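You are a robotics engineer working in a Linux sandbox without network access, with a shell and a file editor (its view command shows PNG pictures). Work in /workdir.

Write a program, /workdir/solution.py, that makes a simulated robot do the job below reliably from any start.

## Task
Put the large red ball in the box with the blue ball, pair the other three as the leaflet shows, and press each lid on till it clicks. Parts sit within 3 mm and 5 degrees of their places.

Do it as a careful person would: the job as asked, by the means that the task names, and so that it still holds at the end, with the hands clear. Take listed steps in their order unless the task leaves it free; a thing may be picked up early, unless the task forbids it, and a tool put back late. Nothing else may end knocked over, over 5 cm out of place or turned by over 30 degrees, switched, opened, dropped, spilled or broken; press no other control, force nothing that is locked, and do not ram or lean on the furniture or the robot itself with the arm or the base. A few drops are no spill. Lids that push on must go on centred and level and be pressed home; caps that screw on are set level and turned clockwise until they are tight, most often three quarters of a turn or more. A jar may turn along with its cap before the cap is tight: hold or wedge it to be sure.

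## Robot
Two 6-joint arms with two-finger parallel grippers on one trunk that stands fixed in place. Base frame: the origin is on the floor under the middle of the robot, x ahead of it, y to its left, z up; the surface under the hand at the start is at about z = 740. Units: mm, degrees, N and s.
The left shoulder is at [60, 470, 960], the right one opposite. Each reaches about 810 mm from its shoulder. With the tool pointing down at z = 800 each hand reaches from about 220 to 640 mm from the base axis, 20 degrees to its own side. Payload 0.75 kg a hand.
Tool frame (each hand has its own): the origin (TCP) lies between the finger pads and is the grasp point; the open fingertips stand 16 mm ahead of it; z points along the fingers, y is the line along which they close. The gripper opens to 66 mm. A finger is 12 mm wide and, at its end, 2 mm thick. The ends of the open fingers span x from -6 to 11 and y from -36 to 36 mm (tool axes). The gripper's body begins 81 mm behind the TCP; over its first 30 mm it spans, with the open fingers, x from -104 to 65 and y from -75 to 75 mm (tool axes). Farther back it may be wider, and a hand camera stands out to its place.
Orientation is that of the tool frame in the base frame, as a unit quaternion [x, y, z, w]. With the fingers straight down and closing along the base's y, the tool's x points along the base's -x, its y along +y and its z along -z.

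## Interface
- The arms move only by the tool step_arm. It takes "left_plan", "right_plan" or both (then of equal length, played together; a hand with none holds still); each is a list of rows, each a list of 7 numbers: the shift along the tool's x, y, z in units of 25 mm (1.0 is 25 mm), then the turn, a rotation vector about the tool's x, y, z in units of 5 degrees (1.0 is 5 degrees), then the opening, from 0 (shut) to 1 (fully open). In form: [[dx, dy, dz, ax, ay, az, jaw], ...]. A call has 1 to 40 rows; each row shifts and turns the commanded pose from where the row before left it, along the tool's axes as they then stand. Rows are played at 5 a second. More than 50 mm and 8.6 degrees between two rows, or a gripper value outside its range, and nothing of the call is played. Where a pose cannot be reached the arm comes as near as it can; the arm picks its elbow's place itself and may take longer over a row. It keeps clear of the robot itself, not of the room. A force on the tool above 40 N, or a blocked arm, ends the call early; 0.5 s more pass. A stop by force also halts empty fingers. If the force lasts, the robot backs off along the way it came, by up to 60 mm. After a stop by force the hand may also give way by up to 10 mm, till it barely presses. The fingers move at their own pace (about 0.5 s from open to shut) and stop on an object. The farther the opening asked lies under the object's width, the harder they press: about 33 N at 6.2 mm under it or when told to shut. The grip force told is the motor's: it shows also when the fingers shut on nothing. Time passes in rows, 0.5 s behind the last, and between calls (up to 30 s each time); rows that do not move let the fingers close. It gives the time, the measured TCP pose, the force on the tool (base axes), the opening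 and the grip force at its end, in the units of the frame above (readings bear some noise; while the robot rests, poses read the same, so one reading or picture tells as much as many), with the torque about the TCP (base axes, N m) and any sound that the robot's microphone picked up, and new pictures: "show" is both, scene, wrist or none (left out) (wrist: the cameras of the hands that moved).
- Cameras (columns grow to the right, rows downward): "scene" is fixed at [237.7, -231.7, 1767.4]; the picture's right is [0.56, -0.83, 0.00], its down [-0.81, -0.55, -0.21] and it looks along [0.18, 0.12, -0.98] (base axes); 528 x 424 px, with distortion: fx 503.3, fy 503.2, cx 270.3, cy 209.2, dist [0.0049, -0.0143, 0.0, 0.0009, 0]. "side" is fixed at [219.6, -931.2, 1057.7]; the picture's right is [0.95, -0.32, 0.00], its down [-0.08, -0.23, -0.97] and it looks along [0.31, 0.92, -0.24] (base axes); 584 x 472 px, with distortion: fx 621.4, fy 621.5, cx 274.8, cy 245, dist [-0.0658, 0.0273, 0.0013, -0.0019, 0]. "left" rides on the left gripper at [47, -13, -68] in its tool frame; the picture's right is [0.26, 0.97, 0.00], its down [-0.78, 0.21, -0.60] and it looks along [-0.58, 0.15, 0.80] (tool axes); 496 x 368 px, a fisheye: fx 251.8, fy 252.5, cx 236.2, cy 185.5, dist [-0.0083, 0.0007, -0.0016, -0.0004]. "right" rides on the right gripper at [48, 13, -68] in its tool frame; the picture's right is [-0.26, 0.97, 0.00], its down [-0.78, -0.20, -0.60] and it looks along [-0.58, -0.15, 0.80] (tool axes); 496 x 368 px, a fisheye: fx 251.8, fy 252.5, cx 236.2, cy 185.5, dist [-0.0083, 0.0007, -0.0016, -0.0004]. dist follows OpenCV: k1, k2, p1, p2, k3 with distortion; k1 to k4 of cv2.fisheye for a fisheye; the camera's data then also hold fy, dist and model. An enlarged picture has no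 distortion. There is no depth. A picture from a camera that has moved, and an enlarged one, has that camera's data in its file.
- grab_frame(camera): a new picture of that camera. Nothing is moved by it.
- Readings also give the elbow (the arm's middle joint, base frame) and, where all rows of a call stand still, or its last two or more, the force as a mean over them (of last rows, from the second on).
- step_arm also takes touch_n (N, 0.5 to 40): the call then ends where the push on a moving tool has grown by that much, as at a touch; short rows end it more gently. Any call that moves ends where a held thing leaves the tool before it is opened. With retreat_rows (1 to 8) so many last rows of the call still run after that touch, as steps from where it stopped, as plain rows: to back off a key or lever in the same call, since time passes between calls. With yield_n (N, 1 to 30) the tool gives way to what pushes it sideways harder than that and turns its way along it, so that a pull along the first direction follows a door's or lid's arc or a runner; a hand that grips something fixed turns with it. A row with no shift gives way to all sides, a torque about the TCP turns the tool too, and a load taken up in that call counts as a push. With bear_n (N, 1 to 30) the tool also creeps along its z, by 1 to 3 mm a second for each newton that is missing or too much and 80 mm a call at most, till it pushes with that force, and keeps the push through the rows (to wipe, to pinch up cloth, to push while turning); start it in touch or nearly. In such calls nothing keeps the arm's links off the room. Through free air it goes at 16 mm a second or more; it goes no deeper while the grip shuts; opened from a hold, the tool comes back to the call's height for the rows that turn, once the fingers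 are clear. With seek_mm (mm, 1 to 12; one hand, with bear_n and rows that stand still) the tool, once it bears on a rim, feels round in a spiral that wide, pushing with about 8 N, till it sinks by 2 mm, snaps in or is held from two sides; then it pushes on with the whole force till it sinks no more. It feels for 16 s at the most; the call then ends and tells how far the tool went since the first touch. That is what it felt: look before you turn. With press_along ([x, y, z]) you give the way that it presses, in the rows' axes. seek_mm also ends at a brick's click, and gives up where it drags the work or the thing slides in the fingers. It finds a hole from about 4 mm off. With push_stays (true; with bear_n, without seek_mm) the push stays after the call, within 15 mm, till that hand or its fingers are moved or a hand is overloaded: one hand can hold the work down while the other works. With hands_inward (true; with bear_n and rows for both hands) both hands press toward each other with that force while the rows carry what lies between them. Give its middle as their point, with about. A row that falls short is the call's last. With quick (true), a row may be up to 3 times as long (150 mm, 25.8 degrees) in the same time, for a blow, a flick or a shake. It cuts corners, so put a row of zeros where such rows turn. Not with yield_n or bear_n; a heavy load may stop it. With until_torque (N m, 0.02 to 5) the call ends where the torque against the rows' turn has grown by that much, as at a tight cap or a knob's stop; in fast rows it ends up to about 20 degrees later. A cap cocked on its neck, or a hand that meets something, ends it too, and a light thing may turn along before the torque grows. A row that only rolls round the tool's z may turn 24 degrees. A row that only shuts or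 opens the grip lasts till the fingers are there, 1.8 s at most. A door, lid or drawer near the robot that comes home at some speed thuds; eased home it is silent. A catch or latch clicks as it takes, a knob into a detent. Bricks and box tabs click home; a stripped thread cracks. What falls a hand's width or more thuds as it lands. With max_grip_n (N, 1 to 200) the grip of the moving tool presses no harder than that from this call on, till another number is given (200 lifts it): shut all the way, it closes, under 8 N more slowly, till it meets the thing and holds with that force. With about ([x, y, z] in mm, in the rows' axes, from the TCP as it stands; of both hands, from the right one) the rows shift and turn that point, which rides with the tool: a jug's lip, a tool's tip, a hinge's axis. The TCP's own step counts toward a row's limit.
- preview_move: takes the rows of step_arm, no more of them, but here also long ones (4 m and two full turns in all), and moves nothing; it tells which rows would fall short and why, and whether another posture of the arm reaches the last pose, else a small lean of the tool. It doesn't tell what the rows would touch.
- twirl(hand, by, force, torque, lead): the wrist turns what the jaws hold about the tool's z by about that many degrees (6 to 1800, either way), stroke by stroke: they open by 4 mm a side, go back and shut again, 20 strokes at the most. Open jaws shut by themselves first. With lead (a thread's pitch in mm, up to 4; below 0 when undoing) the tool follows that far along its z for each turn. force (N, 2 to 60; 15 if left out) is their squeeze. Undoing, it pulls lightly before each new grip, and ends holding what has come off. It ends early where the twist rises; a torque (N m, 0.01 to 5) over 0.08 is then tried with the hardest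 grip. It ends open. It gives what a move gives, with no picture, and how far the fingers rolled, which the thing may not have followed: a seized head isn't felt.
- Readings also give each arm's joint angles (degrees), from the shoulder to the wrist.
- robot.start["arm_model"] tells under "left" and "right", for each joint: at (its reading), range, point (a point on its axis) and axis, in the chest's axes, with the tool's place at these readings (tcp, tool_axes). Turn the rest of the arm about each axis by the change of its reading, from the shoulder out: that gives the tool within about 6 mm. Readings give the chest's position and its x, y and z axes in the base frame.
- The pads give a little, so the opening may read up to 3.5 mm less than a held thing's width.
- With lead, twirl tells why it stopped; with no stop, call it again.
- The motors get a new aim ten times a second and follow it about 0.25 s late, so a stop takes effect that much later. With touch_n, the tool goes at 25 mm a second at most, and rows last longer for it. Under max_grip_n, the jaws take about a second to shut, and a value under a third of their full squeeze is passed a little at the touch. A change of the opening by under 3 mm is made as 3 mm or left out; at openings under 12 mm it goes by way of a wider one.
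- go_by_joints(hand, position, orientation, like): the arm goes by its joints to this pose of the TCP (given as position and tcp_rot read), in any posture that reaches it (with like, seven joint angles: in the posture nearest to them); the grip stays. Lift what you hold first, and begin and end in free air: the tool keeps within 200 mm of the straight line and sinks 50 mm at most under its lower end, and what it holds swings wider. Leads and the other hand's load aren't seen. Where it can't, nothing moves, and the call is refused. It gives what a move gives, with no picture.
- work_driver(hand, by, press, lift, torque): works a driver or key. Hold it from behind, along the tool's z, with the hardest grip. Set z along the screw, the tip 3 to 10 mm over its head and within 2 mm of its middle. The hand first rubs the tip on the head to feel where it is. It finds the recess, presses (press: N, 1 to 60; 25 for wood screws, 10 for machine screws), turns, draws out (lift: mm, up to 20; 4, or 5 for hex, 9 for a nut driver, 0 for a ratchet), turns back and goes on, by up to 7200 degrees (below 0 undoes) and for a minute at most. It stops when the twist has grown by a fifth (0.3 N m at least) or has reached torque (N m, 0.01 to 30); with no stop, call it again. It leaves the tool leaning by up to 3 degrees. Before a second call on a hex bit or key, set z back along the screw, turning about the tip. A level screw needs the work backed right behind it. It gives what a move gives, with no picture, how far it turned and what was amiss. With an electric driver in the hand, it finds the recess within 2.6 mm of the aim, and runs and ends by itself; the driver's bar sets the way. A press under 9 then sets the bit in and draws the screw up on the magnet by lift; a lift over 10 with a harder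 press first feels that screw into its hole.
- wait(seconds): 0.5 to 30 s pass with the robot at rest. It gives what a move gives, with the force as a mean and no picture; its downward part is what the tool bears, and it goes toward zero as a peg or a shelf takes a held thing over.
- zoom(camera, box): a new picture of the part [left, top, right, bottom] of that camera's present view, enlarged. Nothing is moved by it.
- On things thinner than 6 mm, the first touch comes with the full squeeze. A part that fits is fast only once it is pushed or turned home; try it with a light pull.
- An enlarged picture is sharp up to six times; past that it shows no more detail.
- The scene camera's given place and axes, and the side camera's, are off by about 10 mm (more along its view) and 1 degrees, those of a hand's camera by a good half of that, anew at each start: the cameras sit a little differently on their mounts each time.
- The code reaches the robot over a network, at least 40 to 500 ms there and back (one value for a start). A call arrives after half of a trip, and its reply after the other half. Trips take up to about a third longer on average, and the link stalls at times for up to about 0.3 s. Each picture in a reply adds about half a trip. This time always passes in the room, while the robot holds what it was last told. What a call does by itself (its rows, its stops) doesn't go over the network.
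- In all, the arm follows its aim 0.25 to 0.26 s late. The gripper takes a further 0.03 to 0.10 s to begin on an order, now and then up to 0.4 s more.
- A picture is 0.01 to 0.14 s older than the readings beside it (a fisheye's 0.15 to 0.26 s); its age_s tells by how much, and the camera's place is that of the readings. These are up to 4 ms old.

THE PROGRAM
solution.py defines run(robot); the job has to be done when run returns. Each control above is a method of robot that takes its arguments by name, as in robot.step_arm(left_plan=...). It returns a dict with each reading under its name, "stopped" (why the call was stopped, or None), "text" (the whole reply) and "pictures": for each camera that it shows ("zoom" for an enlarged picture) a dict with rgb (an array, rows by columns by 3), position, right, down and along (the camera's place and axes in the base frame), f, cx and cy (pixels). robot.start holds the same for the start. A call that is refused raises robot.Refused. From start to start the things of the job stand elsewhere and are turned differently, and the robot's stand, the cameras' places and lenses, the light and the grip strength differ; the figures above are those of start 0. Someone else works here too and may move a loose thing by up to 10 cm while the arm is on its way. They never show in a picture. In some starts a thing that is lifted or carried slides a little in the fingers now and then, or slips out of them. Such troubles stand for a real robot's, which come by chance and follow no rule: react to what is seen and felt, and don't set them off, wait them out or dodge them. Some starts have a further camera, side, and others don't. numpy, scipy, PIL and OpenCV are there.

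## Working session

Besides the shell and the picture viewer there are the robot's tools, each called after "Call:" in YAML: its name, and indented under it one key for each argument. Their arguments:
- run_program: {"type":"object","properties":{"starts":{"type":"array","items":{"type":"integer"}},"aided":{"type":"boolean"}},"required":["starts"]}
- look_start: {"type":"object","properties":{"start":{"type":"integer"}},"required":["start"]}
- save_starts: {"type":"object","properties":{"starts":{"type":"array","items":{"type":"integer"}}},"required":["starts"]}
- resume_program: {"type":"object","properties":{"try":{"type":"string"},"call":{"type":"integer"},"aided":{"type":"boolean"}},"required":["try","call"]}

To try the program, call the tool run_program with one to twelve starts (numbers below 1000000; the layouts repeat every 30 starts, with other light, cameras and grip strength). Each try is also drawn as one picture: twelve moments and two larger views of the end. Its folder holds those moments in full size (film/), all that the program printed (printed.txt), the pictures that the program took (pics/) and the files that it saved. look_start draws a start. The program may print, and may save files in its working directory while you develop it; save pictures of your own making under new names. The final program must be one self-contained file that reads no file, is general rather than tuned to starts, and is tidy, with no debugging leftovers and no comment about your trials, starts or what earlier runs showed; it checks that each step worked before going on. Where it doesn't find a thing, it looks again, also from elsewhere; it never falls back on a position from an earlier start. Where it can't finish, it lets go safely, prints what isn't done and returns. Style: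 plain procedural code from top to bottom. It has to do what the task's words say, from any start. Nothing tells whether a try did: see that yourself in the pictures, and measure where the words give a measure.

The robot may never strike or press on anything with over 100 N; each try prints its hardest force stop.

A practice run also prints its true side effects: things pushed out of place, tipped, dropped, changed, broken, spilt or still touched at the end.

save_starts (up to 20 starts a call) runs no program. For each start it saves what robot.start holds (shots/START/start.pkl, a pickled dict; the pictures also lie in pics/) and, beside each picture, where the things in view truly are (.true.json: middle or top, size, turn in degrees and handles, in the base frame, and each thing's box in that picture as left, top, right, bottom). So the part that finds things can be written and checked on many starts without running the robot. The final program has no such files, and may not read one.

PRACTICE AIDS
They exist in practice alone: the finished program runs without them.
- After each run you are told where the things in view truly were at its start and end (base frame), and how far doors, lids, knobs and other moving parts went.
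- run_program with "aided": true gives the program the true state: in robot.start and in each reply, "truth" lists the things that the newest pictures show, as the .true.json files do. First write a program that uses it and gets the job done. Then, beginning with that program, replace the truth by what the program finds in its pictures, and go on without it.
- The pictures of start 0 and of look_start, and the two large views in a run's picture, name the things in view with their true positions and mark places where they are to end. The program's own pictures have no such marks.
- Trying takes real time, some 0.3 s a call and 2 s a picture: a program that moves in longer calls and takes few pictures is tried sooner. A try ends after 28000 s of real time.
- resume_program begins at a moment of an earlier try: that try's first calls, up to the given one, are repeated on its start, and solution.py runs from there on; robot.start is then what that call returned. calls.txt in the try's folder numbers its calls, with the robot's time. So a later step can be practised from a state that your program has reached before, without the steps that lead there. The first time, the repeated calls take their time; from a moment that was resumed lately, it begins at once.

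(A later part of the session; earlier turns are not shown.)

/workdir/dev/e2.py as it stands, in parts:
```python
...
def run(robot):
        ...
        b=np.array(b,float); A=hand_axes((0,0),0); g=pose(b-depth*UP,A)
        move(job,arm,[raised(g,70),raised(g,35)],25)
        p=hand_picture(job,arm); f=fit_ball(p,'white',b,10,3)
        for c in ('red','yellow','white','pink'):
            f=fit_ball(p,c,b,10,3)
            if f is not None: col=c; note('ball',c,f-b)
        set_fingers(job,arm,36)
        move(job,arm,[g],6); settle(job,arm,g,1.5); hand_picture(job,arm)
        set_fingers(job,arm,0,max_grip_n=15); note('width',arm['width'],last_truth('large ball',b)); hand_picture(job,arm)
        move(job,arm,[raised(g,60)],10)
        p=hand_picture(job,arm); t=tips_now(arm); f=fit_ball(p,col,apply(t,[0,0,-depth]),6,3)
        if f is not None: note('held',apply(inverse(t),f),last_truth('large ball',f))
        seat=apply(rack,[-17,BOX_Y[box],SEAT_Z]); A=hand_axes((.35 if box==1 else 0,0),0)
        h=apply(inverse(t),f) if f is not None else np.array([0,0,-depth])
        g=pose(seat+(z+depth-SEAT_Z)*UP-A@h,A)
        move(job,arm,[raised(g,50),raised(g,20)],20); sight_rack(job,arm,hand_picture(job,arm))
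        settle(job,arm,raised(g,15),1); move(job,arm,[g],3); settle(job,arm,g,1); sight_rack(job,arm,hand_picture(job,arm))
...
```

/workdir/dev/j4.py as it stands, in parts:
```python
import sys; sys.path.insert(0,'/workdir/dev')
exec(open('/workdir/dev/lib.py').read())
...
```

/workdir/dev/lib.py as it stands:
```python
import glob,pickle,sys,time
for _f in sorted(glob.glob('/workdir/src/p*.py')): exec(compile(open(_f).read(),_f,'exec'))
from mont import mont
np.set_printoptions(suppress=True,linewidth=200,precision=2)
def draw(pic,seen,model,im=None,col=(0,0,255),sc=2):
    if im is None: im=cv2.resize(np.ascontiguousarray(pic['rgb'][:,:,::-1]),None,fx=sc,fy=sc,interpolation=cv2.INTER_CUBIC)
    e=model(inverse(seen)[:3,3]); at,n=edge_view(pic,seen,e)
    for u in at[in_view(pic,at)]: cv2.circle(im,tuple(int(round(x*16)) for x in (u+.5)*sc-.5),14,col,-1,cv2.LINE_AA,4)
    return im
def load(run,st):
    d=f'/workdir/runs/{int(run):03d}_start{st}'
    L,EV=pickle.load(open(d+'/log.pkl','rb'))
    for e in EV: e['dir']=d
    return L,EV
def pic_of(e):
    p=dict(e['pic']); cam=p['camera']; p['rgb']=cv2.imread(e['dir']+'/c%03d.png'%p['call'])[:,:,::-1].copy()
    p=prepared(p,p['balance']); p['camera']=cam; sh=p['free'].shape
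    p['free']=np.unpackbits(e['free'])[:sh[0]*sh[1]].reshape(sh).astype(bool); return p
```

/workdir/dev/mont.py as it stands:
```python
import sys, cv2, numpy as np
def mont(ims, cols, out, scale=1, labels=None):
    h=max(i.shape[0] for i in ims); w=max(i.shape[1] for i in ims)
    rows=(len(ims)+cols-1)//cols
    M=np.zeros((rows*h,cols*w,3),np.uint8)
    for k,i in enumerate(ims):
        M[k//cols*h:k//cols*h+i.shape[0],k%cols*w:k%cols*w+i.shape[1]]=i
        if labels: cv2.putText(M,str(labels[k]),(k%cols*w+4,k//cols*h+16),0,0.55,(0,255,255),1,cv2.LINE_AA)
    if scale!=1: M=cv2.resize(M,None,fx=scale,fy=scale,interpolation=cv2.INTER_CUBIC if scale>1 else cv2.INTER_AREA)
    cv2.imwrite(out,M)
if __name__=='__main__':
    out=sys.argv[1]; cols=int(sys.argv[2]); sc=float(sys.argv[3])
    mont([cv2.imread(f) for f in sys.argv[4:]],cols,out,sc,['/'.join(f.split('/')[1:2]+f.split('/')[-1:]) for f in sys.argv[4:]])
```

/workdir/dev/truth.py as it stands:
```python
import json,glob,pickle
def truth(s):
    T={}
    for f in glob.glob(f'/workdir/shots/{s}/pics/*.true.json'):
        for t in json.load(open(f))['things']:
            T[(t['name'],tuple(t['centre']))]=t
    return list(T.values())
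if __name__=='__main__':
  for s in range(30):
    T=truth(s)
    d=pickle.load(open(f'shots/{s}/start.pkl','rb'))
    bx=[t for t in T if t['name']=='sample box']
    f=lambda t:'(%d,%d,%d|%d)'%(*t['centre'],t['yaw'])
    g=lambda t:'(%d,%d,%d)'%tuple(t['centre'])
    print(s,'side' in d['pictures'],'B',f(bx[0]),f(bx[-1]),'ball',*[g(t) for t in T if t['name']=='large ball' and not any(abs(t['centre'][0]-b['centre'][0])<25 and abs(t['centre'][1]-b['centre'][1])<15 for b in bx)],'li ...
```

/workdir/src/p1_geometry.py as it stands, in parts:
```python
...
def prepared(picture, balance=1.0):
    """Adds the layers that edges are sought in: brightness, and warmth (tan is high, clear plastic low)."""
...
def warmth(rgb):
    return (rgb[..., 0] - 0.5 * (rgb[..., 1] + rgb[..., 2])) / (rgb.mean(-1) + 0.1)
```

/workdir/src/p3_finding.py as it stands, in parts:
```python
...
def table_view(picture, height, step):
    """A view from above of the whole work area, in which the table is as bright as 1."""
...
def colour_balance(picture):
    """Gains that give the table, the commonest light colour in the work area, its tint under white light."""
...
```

```bash
cd /workdir && grep -v sight runs/015_start0/notes.txt | sed 's/array//g; s/  */ /g' | cut -c1-200
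```

```text
[22] lid 0.66 [ 0.75 0.24 -0.98 -0.17 0.16 0.3 ] [50.37 36.91 93.74 -0.21 49.11 29.8 ]
[23] settle 0 [ 321. -156. 749.] [ 0.26 0.25 -0.09 0.18 -0.04 -0.13] F [-0.5 0.8 -1. ]
[24] width 47.10 (([-1.75, -0.24, 0.6 ]), -69.0, 0)
[27] held 0.56 [ 0.51 -0. -0.58 -0.99 1.07 0.24] (([-1.99, -0.46, 0.55]), -69.0, 0)
[30] held 0.53 [-1.79 0.02 0.77 1.2 -0.71 -0.12] (([-0.92, -0.44, 0.89]), -90.0, 1)
[31] settle 1 [ 486. -208. 782.] [-0.59 0.28 0.09 0.01 -0.03 0.21] F [ 1.5 1.1 -1. ]
[32] DOWN (0, 1.5, 0) [-0.83 -1.35 1.41 -0.03 0.04 0.09] [-2.2 -1.4 -0.6] (([-1. , 0. , 1.6]), -90.0, 1) (([ -1. , 0. , -12.4]), -90.0, 0)
[34] held 0.55 [-0.01 0.01 0.2 -0.31 0.33 0.01] (([-0.74, 0.34, -0.5 ]), -90.0, 1)
[36] settle 2 [ 486. -212. 782.] [-0.54 0.1 -0.34 -0.1 0.04 0.03] F [ 0.6 0. -1. ]
[37] DOWN (0, -2.5, 0) [ 2.39 1.65 7.3 0.49 -0.77 0.15] [ 0.3 -0.7 2.2] (([ 2. , -1. , 7.6]), -90.0, 0) (([ 1. , 0. , -12.4]), -90.0, 0)
[39] held 0.50 [-0.13 0.01 -0.17 0.11 0.64 0.14] (([0.21, 0.51, 0.31]), -90.0, 0)
[46] settle 7 [ 486. -206. 782.] [ 0.05 0.69 -0.5 0.24 -0.1 0.12] F [ 2. 0.7 -0.4]
[47] DOWN (0, 3.5, 0) [-0.07 0.18 7.31 0.21 -0.06 -0. ] [-3.3 -2.2 7.7] (([0. , 4. , 7.6]), -90.0, 0) (([ 1. , 0. , -12.4]), -90.0, 0)
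[49] held 0.50 [-0.02 0.09 -0.27 -0.25 -0.12 -0.3 ] (([-0.29, -0.34, 0.89]), -90.0, 0)
[55] settle 6 [ 488. -210. 782.] [ 0.25 -0.26 -0.15 -0.02 -0.09 0.11] F [0.1 0.4 0.4]
[56] DOWN (1.5, 0, 0) [-0.48 -0.2 0.57 -0.01 -0.05 0.16] [-0.6 -0.8 2.8] (([1. , 0. , 1.6]), -90.0, 0) (([ 1. , 0. , -12.4]), -90.0, 0)
[58] held 0.56 [ 0.04 -0.09 0.39 0.21 0.74 0.19] (([-0.48, 0.06, 0.11]), -90.0, 0)
[62] settle 4 [ 484. -210. 782.] [ 0.41 0.26 0.04 0.2 -0.07 0.14] F [ 0.1 0.3 -0.4]
[63] DOWN (-2.5, 0, 0) [ 1.38 -0.41 1.93 0.03 -0.37 0.1 ] [ 0.5 0.6 -0.2] (([-1. , 0. , 2.6]), -90.0, 1) (([ -1. , 0. , -11.4]), -90.0, 1)
[65] held 0.49 [ 0.18 -0.07 0.06 -0.26 0.46 0.04] (([-1.45, -0.74, 0.22]), -90.0, 0)
[67] settle 2 [ 490. -210. 782.] [-0.37 -0.51 0.68 -0.08 0.07 0.08] F [-1.2 0.2 -0.3]
[68] DOWN (3.5, 0, 0) [ 0.8 -0.1 4.27 0.02 -0.22 0.16] [-2.3 -0.5 1.1] (([3. , 0. , 5.6]), -90.0, 5) (([ 0. , 0. , -12.4]), -90.0, 0)
[70] held 0.50 [-0.87 0. 0.45 0.42 5.12 0.03] (([-1.08, -0.06, 0.49]), -90.0, 5)
[72] settle 2 [ 487. -210. 782.] [ 0.2 0.65 -0.04 0.11 -0.1 0.16] F [ 0.6 0.6 -0.3]
[73] DOWN (0, 0, 4) [ 1. 1.19 6.95 0.31 -0.48 -0.11] [-3.8 -0.6 10.1] (([0. , 1. , 7.6]), -86.0, 1) (([ 0. , 0. , -12.4]), -90.0, 0)
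[75] held 0.49 [-0.05 0.03 -0.03 0.3 -0.07 0.01] (([0.17, 0.47, 0.18]), -86.0, 0)
[79] settle 4 [ 487. -210. 782.] [-0.59 -0.21 -0.4 -0.06 0.15 -0.05] F [ 1. 0.4 -0.3]
[80] DOWN (0, 0, 0) [ 0.67 0.5 0.91 0.13 -0.08 0.03] [0.3 0.2 4.2] (([0. , 1. , 1.6]), -90.0, 1) (([ 0. , 0. , -12.4]), -90.0, 0)
[81] push 3 [ 1.01 0.62 0.6 0.22 -0.2 0.04] [-0.5 0.1 12.3] (([1. , 1. , 1.6]), -90.0, 1) [33.56 49.91 75.03 -7.11 48.7 38.9 ]
[82] push 6 [ 1.02 0.61 0.5 0.18 -0.26 0.13] [ 0. 1.1 11.7] (([1. , 1. , 0.6]), -90.0, 1) [33.58 49.9 75.08 -7.2 48.63 38.9 ]
[83] push 9 [ 0.58 0.18 0.41 0.07 -0.13 0.11] [ 0.9 0.1 15.1] (([0. , 0. , 0.6]), -90.0, 1) [33.58 49.92 75.06 -7.21 48.82 38.9 ]
[84] TEXT ['heard: snap']
[84] push 12 [ 0.06 0.08 -0.39 0.08 -0.08 -0.17] [ 1.1 -0.5 16.7] (([0. , 0. , 0.6]), -90.0, 1) [33.59 49.96 75.16 -7.2 48.73 39.2 ]
[87] released [ 0.18 0.3 0.11 0.14 -0.13 -0.26] (([0. , 0. , 0.6]), -90.0, 0)
[89] after (([0. , 0. , 0.6]), -90.0, 0)
[93] lid 0.94 [ 0.72 -0.7 -0.52 -0.04 0. -0.29] [ 27.57 25.52 117.88 -32.9 24.13 -110. ]
[94] settle 0 [ 414. -345. 749.] [-0.85 -0.75 0.59 -0.06 -0.06 0.06] F [ 1.2 0.6 -0.7]
[95] width 47.10 (([-1.72, 0.7 , 0.6 ]), 76.0, 0)
[98] held 0.91 [-0.09 0.04 -0.77 -0.34 -0.01 0.04] (([-1.87, 0.34, -0.16]), 77.0, 0)
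[101] held 0.48 [-0.05 -0.06 -0.06 0.09 1.16 0.06] (([0.9 , 0.66, 0.77]), 90.0, 0)
[105] settle 4 [ 485. -128. 783.] [-0.68 0.29 -0.44 0.08 0.1 -0.08] F [ 0.1 0.8 -0.2]
[106] DOWN (0, 1.5, 0) [ 1.35 -0.27 5.84 0.04 -0.41 -0.21] [-2.8 -3.4 5.7] (([1. , 1. , 6.6]), 90.0, 0) (([ 1. , 1. , -12.4]), -90.0, 0)
[108] held 0.50 [-0.12 0.13 0.11 -0.29 0.62 0.02] (([0.92, 1.03, 0.83]), 90.0, 0)
[112] settle 4 [ 485. -133. 783.] [-0.1 0.4 0.9 0.11 -0.07 0.03] F [ 0. -0.6 -0.9]
[113] DOWN (0, -2.5, 0) [ 0.22 1.5 0.73 0.31 -0.16 0.04] [ 1. 0.3 -0.6] (([ 0. , -1. , 1.6]), 90.0, 1) (([ 0. , -1. , -12.4]), -90.0, 0)
[115] held 0.51 [-0.08 -0.04 0.02 0.26 -0.19 0.05] (([-0.32, -0.66, 1.02]), 90.0, 1)
[121] settle 6 [ 485. -127. 783.] [-0.21 -0.45 -0.3 -0.02 -0.03 -0.15] F [-0.3 -0.5 -0.1]
[122] DOWN (0, 3.5, 0) [ 1.65 2.38 7.29 0.36 -0.6 0.26] [-1.8 -0.6 5.2] (([2. , 6. , 8.6]), 90.0, 0) (([ 1. , 0. , -12.4]), -90.0, 0)
[124] held 0.53 [-0.16 0.06 0.25 0.14 -0.61 -0.02] (([ 0.44, -0.02, 0.44]), 90.0, 1)
[128] settle 4 [ 487. -130. 783.] [ 0.52 -0.07 0.16 0.08 -0.15 -0.19] F [ 0.4 1.1 -1.2]
[129] DOWN (1.5, 0, 0) [-0.19 0.84 2.76 0.09 -0.1 0.1 ] [-1.7 -0.4 0.8] (([1. , 1. , 3.6]), 90.0, 4) (([ 1. , 0. , -12.4]), -90.0, 1)
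[131] held 0.54 [-0.38 -0.02 -0.15 -0.25 4.36 0.15] (([0.81, 0.66, 0.79]), 90.0, 4)
[135] settle 4 [ 483. -130. 783.] [ 0.21 0.66 -0.05 0.08 -0.05 -0. ] F [ 0.1 -0.1 0.1]
[136] DOWN (-2.5, 0, 0) [ 1.55 -0.17 0.69 -0. -0.18 0.12] [3. 1. 3.1] (([-1. , -1. , 1.6]), 90.0, 0) (([ 0. , 0. , -12.4]), -90.0, 0)
[138] held 0.50 [-0.05 -0.03 -0.16 0.18 -0.14 0.09] (([-0.39, -0.45, 1.14]), 90.0, 0)
[145] settle 7 [ 489. -130. 783.] [-0.59 0.32 -0.99 0.04 0.19 -0.07] F [ 0.4 0.5 -1.5]
[146] DOWN (3.5, 0, 0) [ 0.9 0.46 4.27 0.16 -0.14 0.19] [-1. -0.8 3.9] (([4. , 0. , 5.6]), 90.0, 4) (([ 0. , 0. , -12.4]), -90.0, 0)
[148] held 0.59 [-0.36 -0.03 0.18 0.14 4.22 -0.04] (([ 0.94, -0.3 , 1.42]), 90.0, 4)
[150] settle 2 [ 486. -130. 783.] [ 0.3 0.46 0.58 0.09 -0.16 0.1 ] F [ 0.6 0.1 -0.8]
[151] DOWN (0, 0, 4) [ 2.22 2.47 6.78 0.56 -0.67 0.36] [ 0.8 -0.4 5.1] (([2. , 2. , 7.6]), 94.0, 0) (([ 0. , 0. , -12.4]), -90.0, 0)
[153] held 0.54 [-0.23 0.1 -0. -0.19 0.2 -0.06] (([ 0.01, -0.04, 1.15]), 94.0, 1)
[160] settle 7 [ 486. -130. 783.] [ 1.34 -0.19 1.9 0.18 -0.39 0.2 ] F [ 0.3 0.1 -0.2]
[161] DOWN (0, 0, 0) [ 0.77 0.5 0.36 -0.05 -0.07 0.09] [-0.6 -0.4 3.8] (([1. , 0. , 1.6]), 90.0, 0) (([ 1. , 0. , -12.4]), -90.0, 0)
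[162] push 3 [ 0.72 0.83 0.09 0.02 -0.24 0.25] [-0.7 0.1 9.5] (([1. , 1. , 1.6]), 90.0, 0) [ 47.25 50.96 79.5 -39.69 34.54 -101.7 ]
[163] push 6 [ 0.57 0.7 0.06 -0.21 -0.05 0.25] [-1.1 -0.5 11.7] (([1. , 1. , 1.6]), 90.0, 1) [ 47.26 51.03 79.27 -39.29 34.91 -102.2 ]
[164] push 9 [ 0.8 0.6 -0.12 -0.26 -0.19 0.35] [-1.1 -0.3 16.1] (([1. , 1. , 0.6]), 90.0, 0) [ 47.27 51.05 79.34 -39.61 34.8 -102. ]
[165] push 12 [ 0.62 0.53 -0.1 -0.14 -0.27 0.42] [ 0.4 1.7 17.7] (([1. , 0. , 0.6]), 90.0, 0) [ 47.26 50.96 79.56 -39.81 34.54 -101.8 ]
[166] TEXT ['heard: snap']
[166] push 15 [ 0.21 0.62 -1.21 -0.14 -0.19 0.38] [ 2.1 2.3 18.6] (([ 0. , 0. , -0.4]), 90.0, 0) [ 47.29 51.08 79.56 -39.8 34.5 -101.7 ]
[169] released [ 0.49 0.5 -0.62 -0.05 -0.15 0.15] (([0. , 0. , 0.6]), 90.0, 0)
[171] after (([0. , 0. , 0.6]), 90.0, 0)
[174] lid 0.63 [-0.79 0.93 -1.21 0.15 0.3 0.42] [ 1.2 53.62 75.29 47.89 64.64 -120. ]
[175] settle 0 [ 528. -317. 749.] [-0.43 -1.36 -0.51 0.33 0.14 -0.07] F [-0.9 0.6 -0.9]
[176] width 47.10 (([-0.21, -0.93, 0.6 ]), 5.0, 0)
[179] held 0.56 [-0.4 -0.01 0.89 -0.97 0.91 0.6 ] (([ 0.55, 0.57, -0.43]), 5.0, 1)
[183] held 0.42 [ 0.32 -0.72 -0.51 -1.07 -0.33 -1.32] (([0.1 , 0.65, 0.17]), -91.0, 1)
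[190] settle 7 [485. 32. 782.] [-0.72 0.09 -0.52 0.07 0.24 -0.01] F [ 0.9 0.2 -0.5]
[191] DOWN (0, 1.5, 0) [ 1.45 2.45 8.55 0.36 -0.41 0.06] [0.2 0.6 0.7] (([2. , 4. , 8.6]), -89.0, 1) (([ 0. , 0. , -12.4]), -90.0, 0)
[193] held 0.47 [-0.21 -0.18 0.12 -0. 0.03 0.12] (([0.06, 1.14, 0.42]), -90.0, 0)
[195] settle 2 [485. 28. 782.] [ 0.15 0.07 -0.69 -0.11 -0.03 0.03] F [ 1.6 1.8 -0.4]
[196] DOWN (0, -2.5, 0) [-0.02 1.24 2.03 -0.01 -0.17 -0.03] [-0.8 -1. 0.3] (([ 0. , -1. , 1.6]), -90.0, 0) (([ 0. , 0. , -12.4]), -90.0, 0)
[198] held 0.45 [ 0.07 0.13 -0.06 0.12 -0.06 0.08] (([ 0.05, -0.49, 0.01]), -90.0, 0)
[201] settle 3 [485. 34. 782.] [ 0.35 0.06 0.52 0.25 -0.22 0.02] F [ 1.4 1.9 -0.3]
[202] DOWN (0, 3.5, 0) [ 1.43 1.98 8.26 0.42 -0.52 -0.03] [-1. -1.4 4.4] (([2. , 6. , 8.6]), -90.0, 1) (([ 0. , 0. , -12.4]), -90.0, 0)
[204] held 0.49 [ 0.03 0.04 -0.03 -0.09 0.16 0.02] (([-0.57, 0.4 , 0.27]), -90.0, 0)
[206] settle 2 [486. 30. 782.] [-0.33 0.2 0.73 0.14 -0.06 -0.27] F [ 1.2 0.3 -0.5]
[207] DOWN (1.5, 0, 0) [ 1.7 2.47 8.19 0.43 -0.56 -0.04] [-0.6 -0.8 3.5] (([3. , 3. , 8.6]), -90.0, 1) (([ 0. , 0. , -12.4]), -90.0, 0)
[209] held 0.44 [-0.08 -0.04 0.05 -0.28 0.46 -0.11] (([-0.16, -0.07, 0.12]), -90.0, 1)
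[215] settle 6 [482. 30. 782.] [-0.11 0.35 -0.11 0.16 0.07 -0.04] F [ 0.3 -1. -0.3]
[216] DOWN (-2.5, 0, 0) [ 1.69 -0.14 1.25 0.05 -0.34 -0.07] [1.6 4.6 2.3] (([-1. , 0. , 1.6]), -89.0, 1) (([ 0. , 0. , -12.4]), -90.0, 0)
[218] held 0.43 [ 0.03 -0.06 -0.21 0.33 0.35 0.01] (([-0.16, -0.11, 0.53]), -90.0, 0)
[223] settle 5 [488. 30. 782.] [ 0.35 0.26 0.68 -0.02 -0.17 -0.02] F [ 1.2 3.1 -0.2]
[224] DOWN (3.5, 0, 0) [ 2.63 2.65 7.76 0.34 -0.84 0.28] [-0.6 2. 5.2] (([6. , 3. , 7.6]), -89.0, 0) (([ 1. , 0. , -12.4]), -90.0, 0)
[226] held 0.42 [-0.15 0.15 0.13 -0.33 0.81 0.3 ] (([ 0.28, -0.6 , -0.07]), -89.0, 1)
[233] settle 7 [485. 30. 782.] [ 0.32 -0.64 1.67 0.02 -0.1 -0.16] F [-1.3 -2.6 0.5]
[234] DOWN (0, 0, 4) [ 0.34 1.71 7.73 0.11 -0.54 0.24] [-2.7 -2. 5.2] (([0. , 2. , 7.6]), -85.0, 1) (([ 1. , 1. , -12.4]), -90.0, 0)
[236] held 0.45 [ 0.06 -0.11 0.07 -0.22 0.02 -0.25] (([-0.22, 1.33, 0.99]), -86.0, 1)
[240] settle 4 [485. 30. 782.] [-0.34 -0.29 -1.07 0.08 -0.12 0.17] F [ 1.8 3. -1. ]
[241] DOWN (0, 0, 0) [-0.82 -0.02 1.79 0.17 0.19 0.03] [ 0.3 0.5 -1. ] (([-1. , 0. , 1.6]), -89.0, 1) (([ 0. , 0. , -12.4]), -90.0, 0)
[242] push 3 [-0.55 -0.25 0.88 -0.14 -0.49 0.49] [-0.2 -0.7 8.8] (([-1. , 0. , 1.6]), -89.0, 1) [ 61.32 73.25 40.49 -50.99 52.13 88.9 ]
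[243] push 6 [-0.49 -0.35 0.86 -0.23 -0.31 0.61] [ 1.3 2.4 10.6] (([-1. , 0. , 1.6]), -89.0, 0) [ 61.26 73.22 40.44 -50.71 52.12 88.5 ]
[244] push 9 [-0.58 -0.68 0.87 -0.3 -0.37 0.52] [ 0.8 1.4 12.7] (([-1. , 0. , 1.6]), -89.0, 0) [ 61.28 73.23 40.46 -50.8 52.23 88.6 ]
[245] push 12 [-0.48 -0.68 0.77 -0.29 -0.37 0.53] [ 0.8 2.7 15.4] (([-1. , 0. , 0.6]), -89.0, 0) [ 61.27 73.24 40.45 -50.8 52.21 88.6 ]
[246] push 15 [-0.58 -0.68 0.57 -0.23 -0.35 0.47] [ 0.8 -0.5 16.8] (([-1. , 0. , 0.6]), -89.0, 0) [ 61.28 73.26 40.46 -50.8 52.21 88.7 ]
[247] TEXT ['heard: snap']
[247] push 20 [-0.4 -0.76 -0.24 -0.2 -0.3 0.52] [ 4.1 6.1 20.1] (([ 0. , 0. , -0.4]), -89.0, 0) [ 61.24 73.31 40.5 -50.79 52.06 88.7 ]
[250] released [-0.18 0.43 0.17 0.17 -0.35 0.56] (([0. , 0. , 0.6]), -89.0, 0)
[252] after (([0. , 0. , 0.6]), -89.0, 0)
[252] cpu 13.70
```

```bash
cd /workdir && cat > dev/moves.py <<'E'
# moves.py run start name : when did things of that name move while in the rack
import sys; sys.path.insert(0,'/workdir/dev')
import pickle,numpy as np
L,EV=pickle.load(open(f'/workdir/runs/{int(sys.argv[1]):03d}_start{sys.argv[2]}/log.pkl','rb'))
last={}
for i,(n,k,r) in enumerate(L):
    for t in r.get('truth',[]):
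        if t['name']=='large ball' and abs(t['centre'][2]-763)<1.5:
            key=min(list(last)+[None],key=lambda q:12 if q is None else np.linalg.norm(np.subtract(q,t['centre'])))
            if key is None: key=tuple(t['centre']); last[key]=t['centre']
            if last[key]!=t['centre']: print(i+1,n,key,np.subtract(t['centre'],key)[:2]); last[key]=t['centre']
E
python3 dev/moves.py 15 0; echo; python3 dev/moves.py 14 0
```

```text
32 step_arm (502.0, -210.0, 763.0) [-1.  0.]
37 step_arm (502.0, -210.0, 763.0) [0. 0.]
57 step_arm (502.0, -210.0, 763.0) [-1.  0.]
63 step_arm (502.0, -210.0, 763.0) [-1.  0.]
64 step_arm (502.0, -210.0, 763.0) [-5.  0.]
73 step_arm (502.0, -210.0, 763.0) [-4.  0.]
74 step_arm (502.0, -210.0, 763.0) [-4.  1.]
81 step_arm (502.0, -210.0, 763.0) [-3.  1.]
83 step_arm (502.0, -210.0, 763.0) [-4.  1.]
87 step_arm (502.0, -210.0, 763.0) [-4.  2.]
114 step_arm (502.0, -130.0, 763.0) [ 0. -1.]
122 step_arm (502.0, -130.0, 763.0) [0. 0.]
127 step_arm (502.0, -130.0, 763.0) [ 0. -1.]
129 step_arm (502.0, -130.0, 763.0) [0. 0.]
137 step_arm (502.0, -130.0, 763.0) [-1. -1.]
146 step_arm (502.0, -130.0, 763.0) [0. 0.]
147 step_arm (502.0, -130.0, 763.0) [-1.  0.]
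151 step_arm (502.0, -130.0, 763.0) [0. 0.]
157 step_arm (502.0, -130.0, 763.0) [ 0. -1.]
158 step_arm (502.0, -130.0, 763.0) [-1. -1.]
161 step_arm (502.0, -130.0, 763.0) [0. 0.]
197 step_arm (502.0, 30.0, 763.0) [ 0. -1.]
199 step_arm (502.0, 30.0, 763.0) [0. 0.]
200 step_arm (502.0, 30.0, 763.0) [ 0. -1.]
203 step_arm (502.0, 30.0, 763.0) [-1. -1.]
207 step_arm (502.0, 30.0, 763.0) [ 0. -1.]
217 step_arm (502.0, 30.0, 763.0) [-4. -1.]
219 step_arm (502.0, 30.0, 763.0) [-3. -1.]
221 step_arm (502.0, 30.0, 763.0) [-4. -1.]
222 step_arm (502.0, 30.0, 763.0) [-4. -2.]
224 step_arm (502.0, 30.0, 763.0) [-3. -1.]
225 step_arm (502.0, 30.0, 763.0) [-3. -2.]
234 step_arm (502.0, 30.0, 763.0) [-3. -1.]
239 step_arm (502.0, 30.0, 763.0) [-4. -1.]

36 step_arm (502.0, -210.0, 763.0) [-1.  0.]
59 step_arm (502.0, -130.0, 763.0) [-1.  0.]
81 step_arm (502.0, -50.0, 763.0) [-1.  0.]
108 step_arm (502.0, -210.0, 763.0) [0. 0.]
108 step_arm (467.0, -210.0, 763.0) [1. 0.]
110 step_arm (502.0, -210.0, 763.0) [0. 1.]
112 step_arm (467.0, -210.0, 763.0) [1. 1.]
```

```bash
cd /workdir && cat > dev/s3.py <<'E'
import sys,json; sys.path.insert(0,'/workdir/dev')
exec(open('/workdir/dev/lib.py').read())
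rows=[]
for st in (2,17,22,24):
    S=pickle.load(open(f'shots/{st}/start.pkl','rb')); raw=dict(S['pictures']['scene'])
    f=sorted(glob.glob(f'runs/013_start{st}/pics/*_scene.png'))[1]; raw['rgb']=cv2.imread(f)[:,:,::-1].copy()
    p=prepared(raw,colour_balance(raw)); v=table_view(p,9,2.0)
    rgb=v['rgb']; a=np.clip(rgb[:,:,::-1]*170,0,255).astype(np.uint8)*v['seen'][...,None]
    w=np.clip((0.3-warmth(rgb))/0.4*255,0,255).astype(np.uint8)*v['seen']
    g=np.clip(((rgb[...,1]-rgb[...,0])/(rgb.mean(2)+.1)+.2)/.3*255,0,255).astype(np.uint8)*v['seen']
    rows.append(np.hstack([a,np.dstack([w]*3),np.dstack([g]*3)])[::-1])
cv2.imwrite('tmp/m.png',np.vstack(rows))
E
python3 dev/s3.py
```

```text
(no output)
```

View /workdir/tmp/m.png

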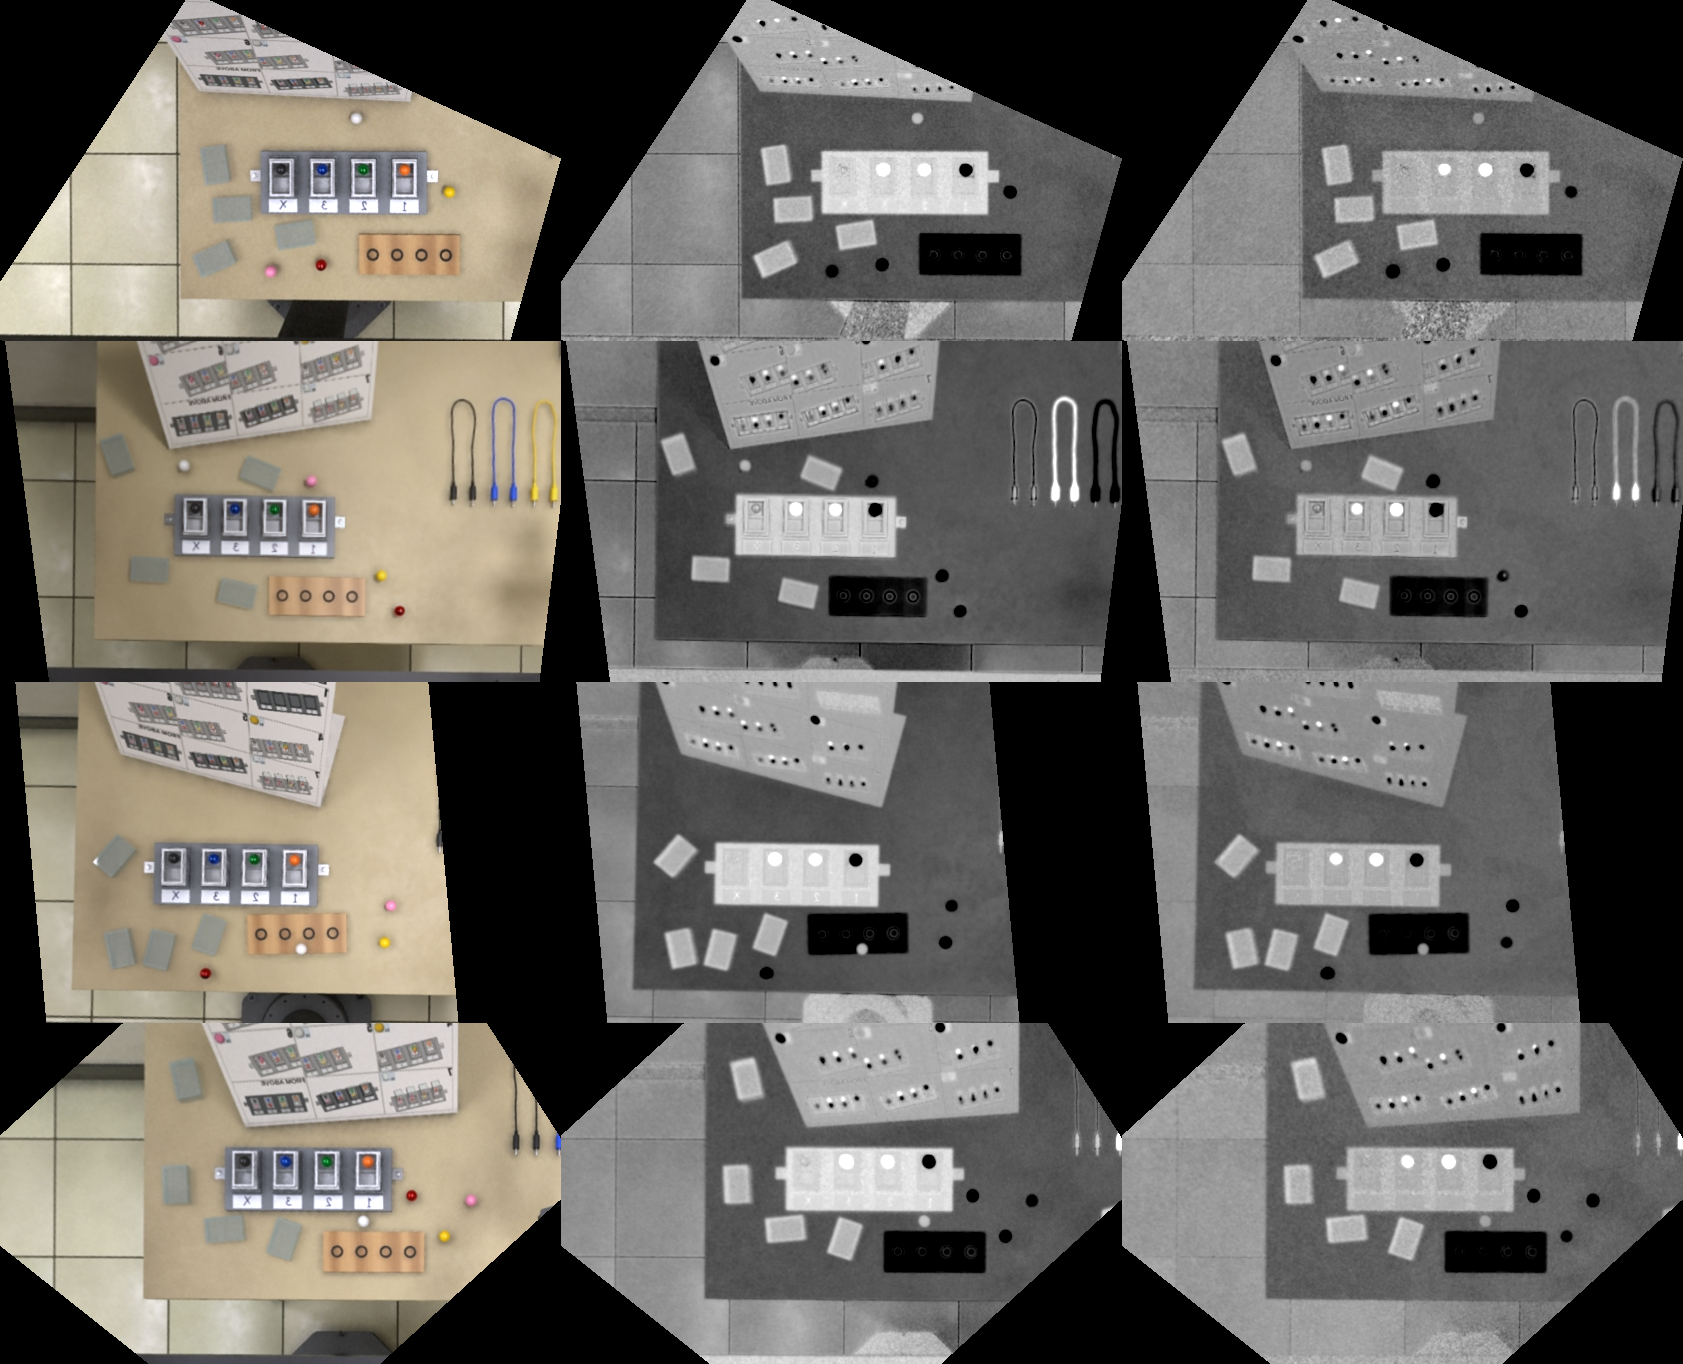

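```bash
cd /workdir && python3 - <<'E'
import pickle,glob,re
seen=set()
for f in glob.glob('runs/*/log.pkl'):
    L=pickle.load(open(f,'rb'))
    if isinstance(L,tuple): L=L[0]
    for x in L:
        r=[y for y in (x.values() if isinstance(x,dict) else x) if isinstance(y,dict) and 'text' in y]+([x] if isinstance(x,dict) and 'text' in x else [])
        for y in r:
            for l in y['text'].split('\n'):
                if 'measured' in l or 'short' in l:
                    k=re.sub(r'[\d.]+','#',l)
                    if k not in seen: seen.add(k); print(y.get('stopped') is not None,l[:300])
E
cat dev/s2.py
```

```text
True stopped in row 13 (right hand): the force on the tool passed its limit at 43 N (the readings are from after the stop); the commanded pose is now the measured one
False right hand out of reach, approached as far as the arm can: row 7 (row 7: joint 6 at its end (1 is at the shoulder); short by 1.0 mm and 8.0 degrees)
from lib import *
from truth import truth
bad=[];SC={c:[] for c,_ in PAIRS};LE=[];ims=[];lf=[]
t0=time.time()
for s in range(int(sys.argv[1]),int(sys.argv[2])):
    d=pickle.load(open(f'/workdir/shots/{s}/start.pkl','rb'));raw=d['pictures']['scene'];p=prepared(raw,colour_balance(raw));T=truth(s)
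    b=np.array([t['centre'] for t in T if t['name']=='sample box']);rack=pose([b[0,0],b[:,1].max()-120,740])
    r=find_rack(p)
    if r is None or length(gap(r,rack)[:2])>45: print(s,'RACK',r if r is None else gap(r,rack));continue
    p['camera']=rack@inverse(r)@p['camera']
    leaf=find_leaflet(p,rack)
    if leaf is None: print(s,'no leaflet')
    else:
        lf.append([*(leaf[:2,3]-rack[:2,3]),heading(leaf)])
        v=flat_view(p,leaf@pose([0,0,0],about_y(-LEAFLET_SLOPE))@pose([130,0,0]),160,230,1.5);ims.append(np.clip(v['rgb'][::-1,::-1,::-1]*v['seen'][::-1,::-1,None]*170,0,255).astype(np.uint8))
    B=np.array([t['centre'] for t in T if t['name']=='large ball'])
    for c,_ in PAIRS:
        x,sc=find_ball(p,c,rack,leaf);e=np.linalg.norm(B[:,:2]-x[:2],axis=1).min();SC[c].append((sc,e))
        if e>8 and sc>.2: print(s,c,'false',(x-rack[:3,3]).round(),round(sc,2))
    LT=[t for t in T if t['name']=='box lid'];ls=find_lids(p,rack,leaf)
    for l in ls:
        t=min(LT,key=lambda t:length(t['centre'][:2]-l[:2,3]));e=length(t['centre'][:2]-l[:2,3]);a=(heading(l)-t['yaw'])%180-90
        LE.append((e,abs(a)))
        if e>6 or abs(a)>4: print(s,'lid off',l[:2,3].round(),round(e,1),round(a,1))
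    for t in LT:
        if not any(length(t['centre'][:2]-l[:2,3])<15 for l in ls):
            v=flat_view(p,pose(t['centre'],about_z(t['yaw']+90)),37,24,2);vis=((v['rgb'].mean(2)>.5)&v['seen']).mean()
            if vis>.85: print(s,'lid missed',t['centre'],round(vis,2))
print(time.time()-t0)
for c,v in SC.items():
    v=np.array(v);print(c,np.sort(v[v[:,1]<8,0])[[0,1,2,3,5,10,20]],'false',np.sort(v[v[:,1]>=8,0])[-4:],np.percentile(v[v[:,1]<8,1],[50,95]))
print(len(LE),np.percentile(LE,[50,95],axis=0),np.min(lf,0),np.max(lf,0))
mont(ims[:30],6,'/workdir/tmp/a.png',1)
```

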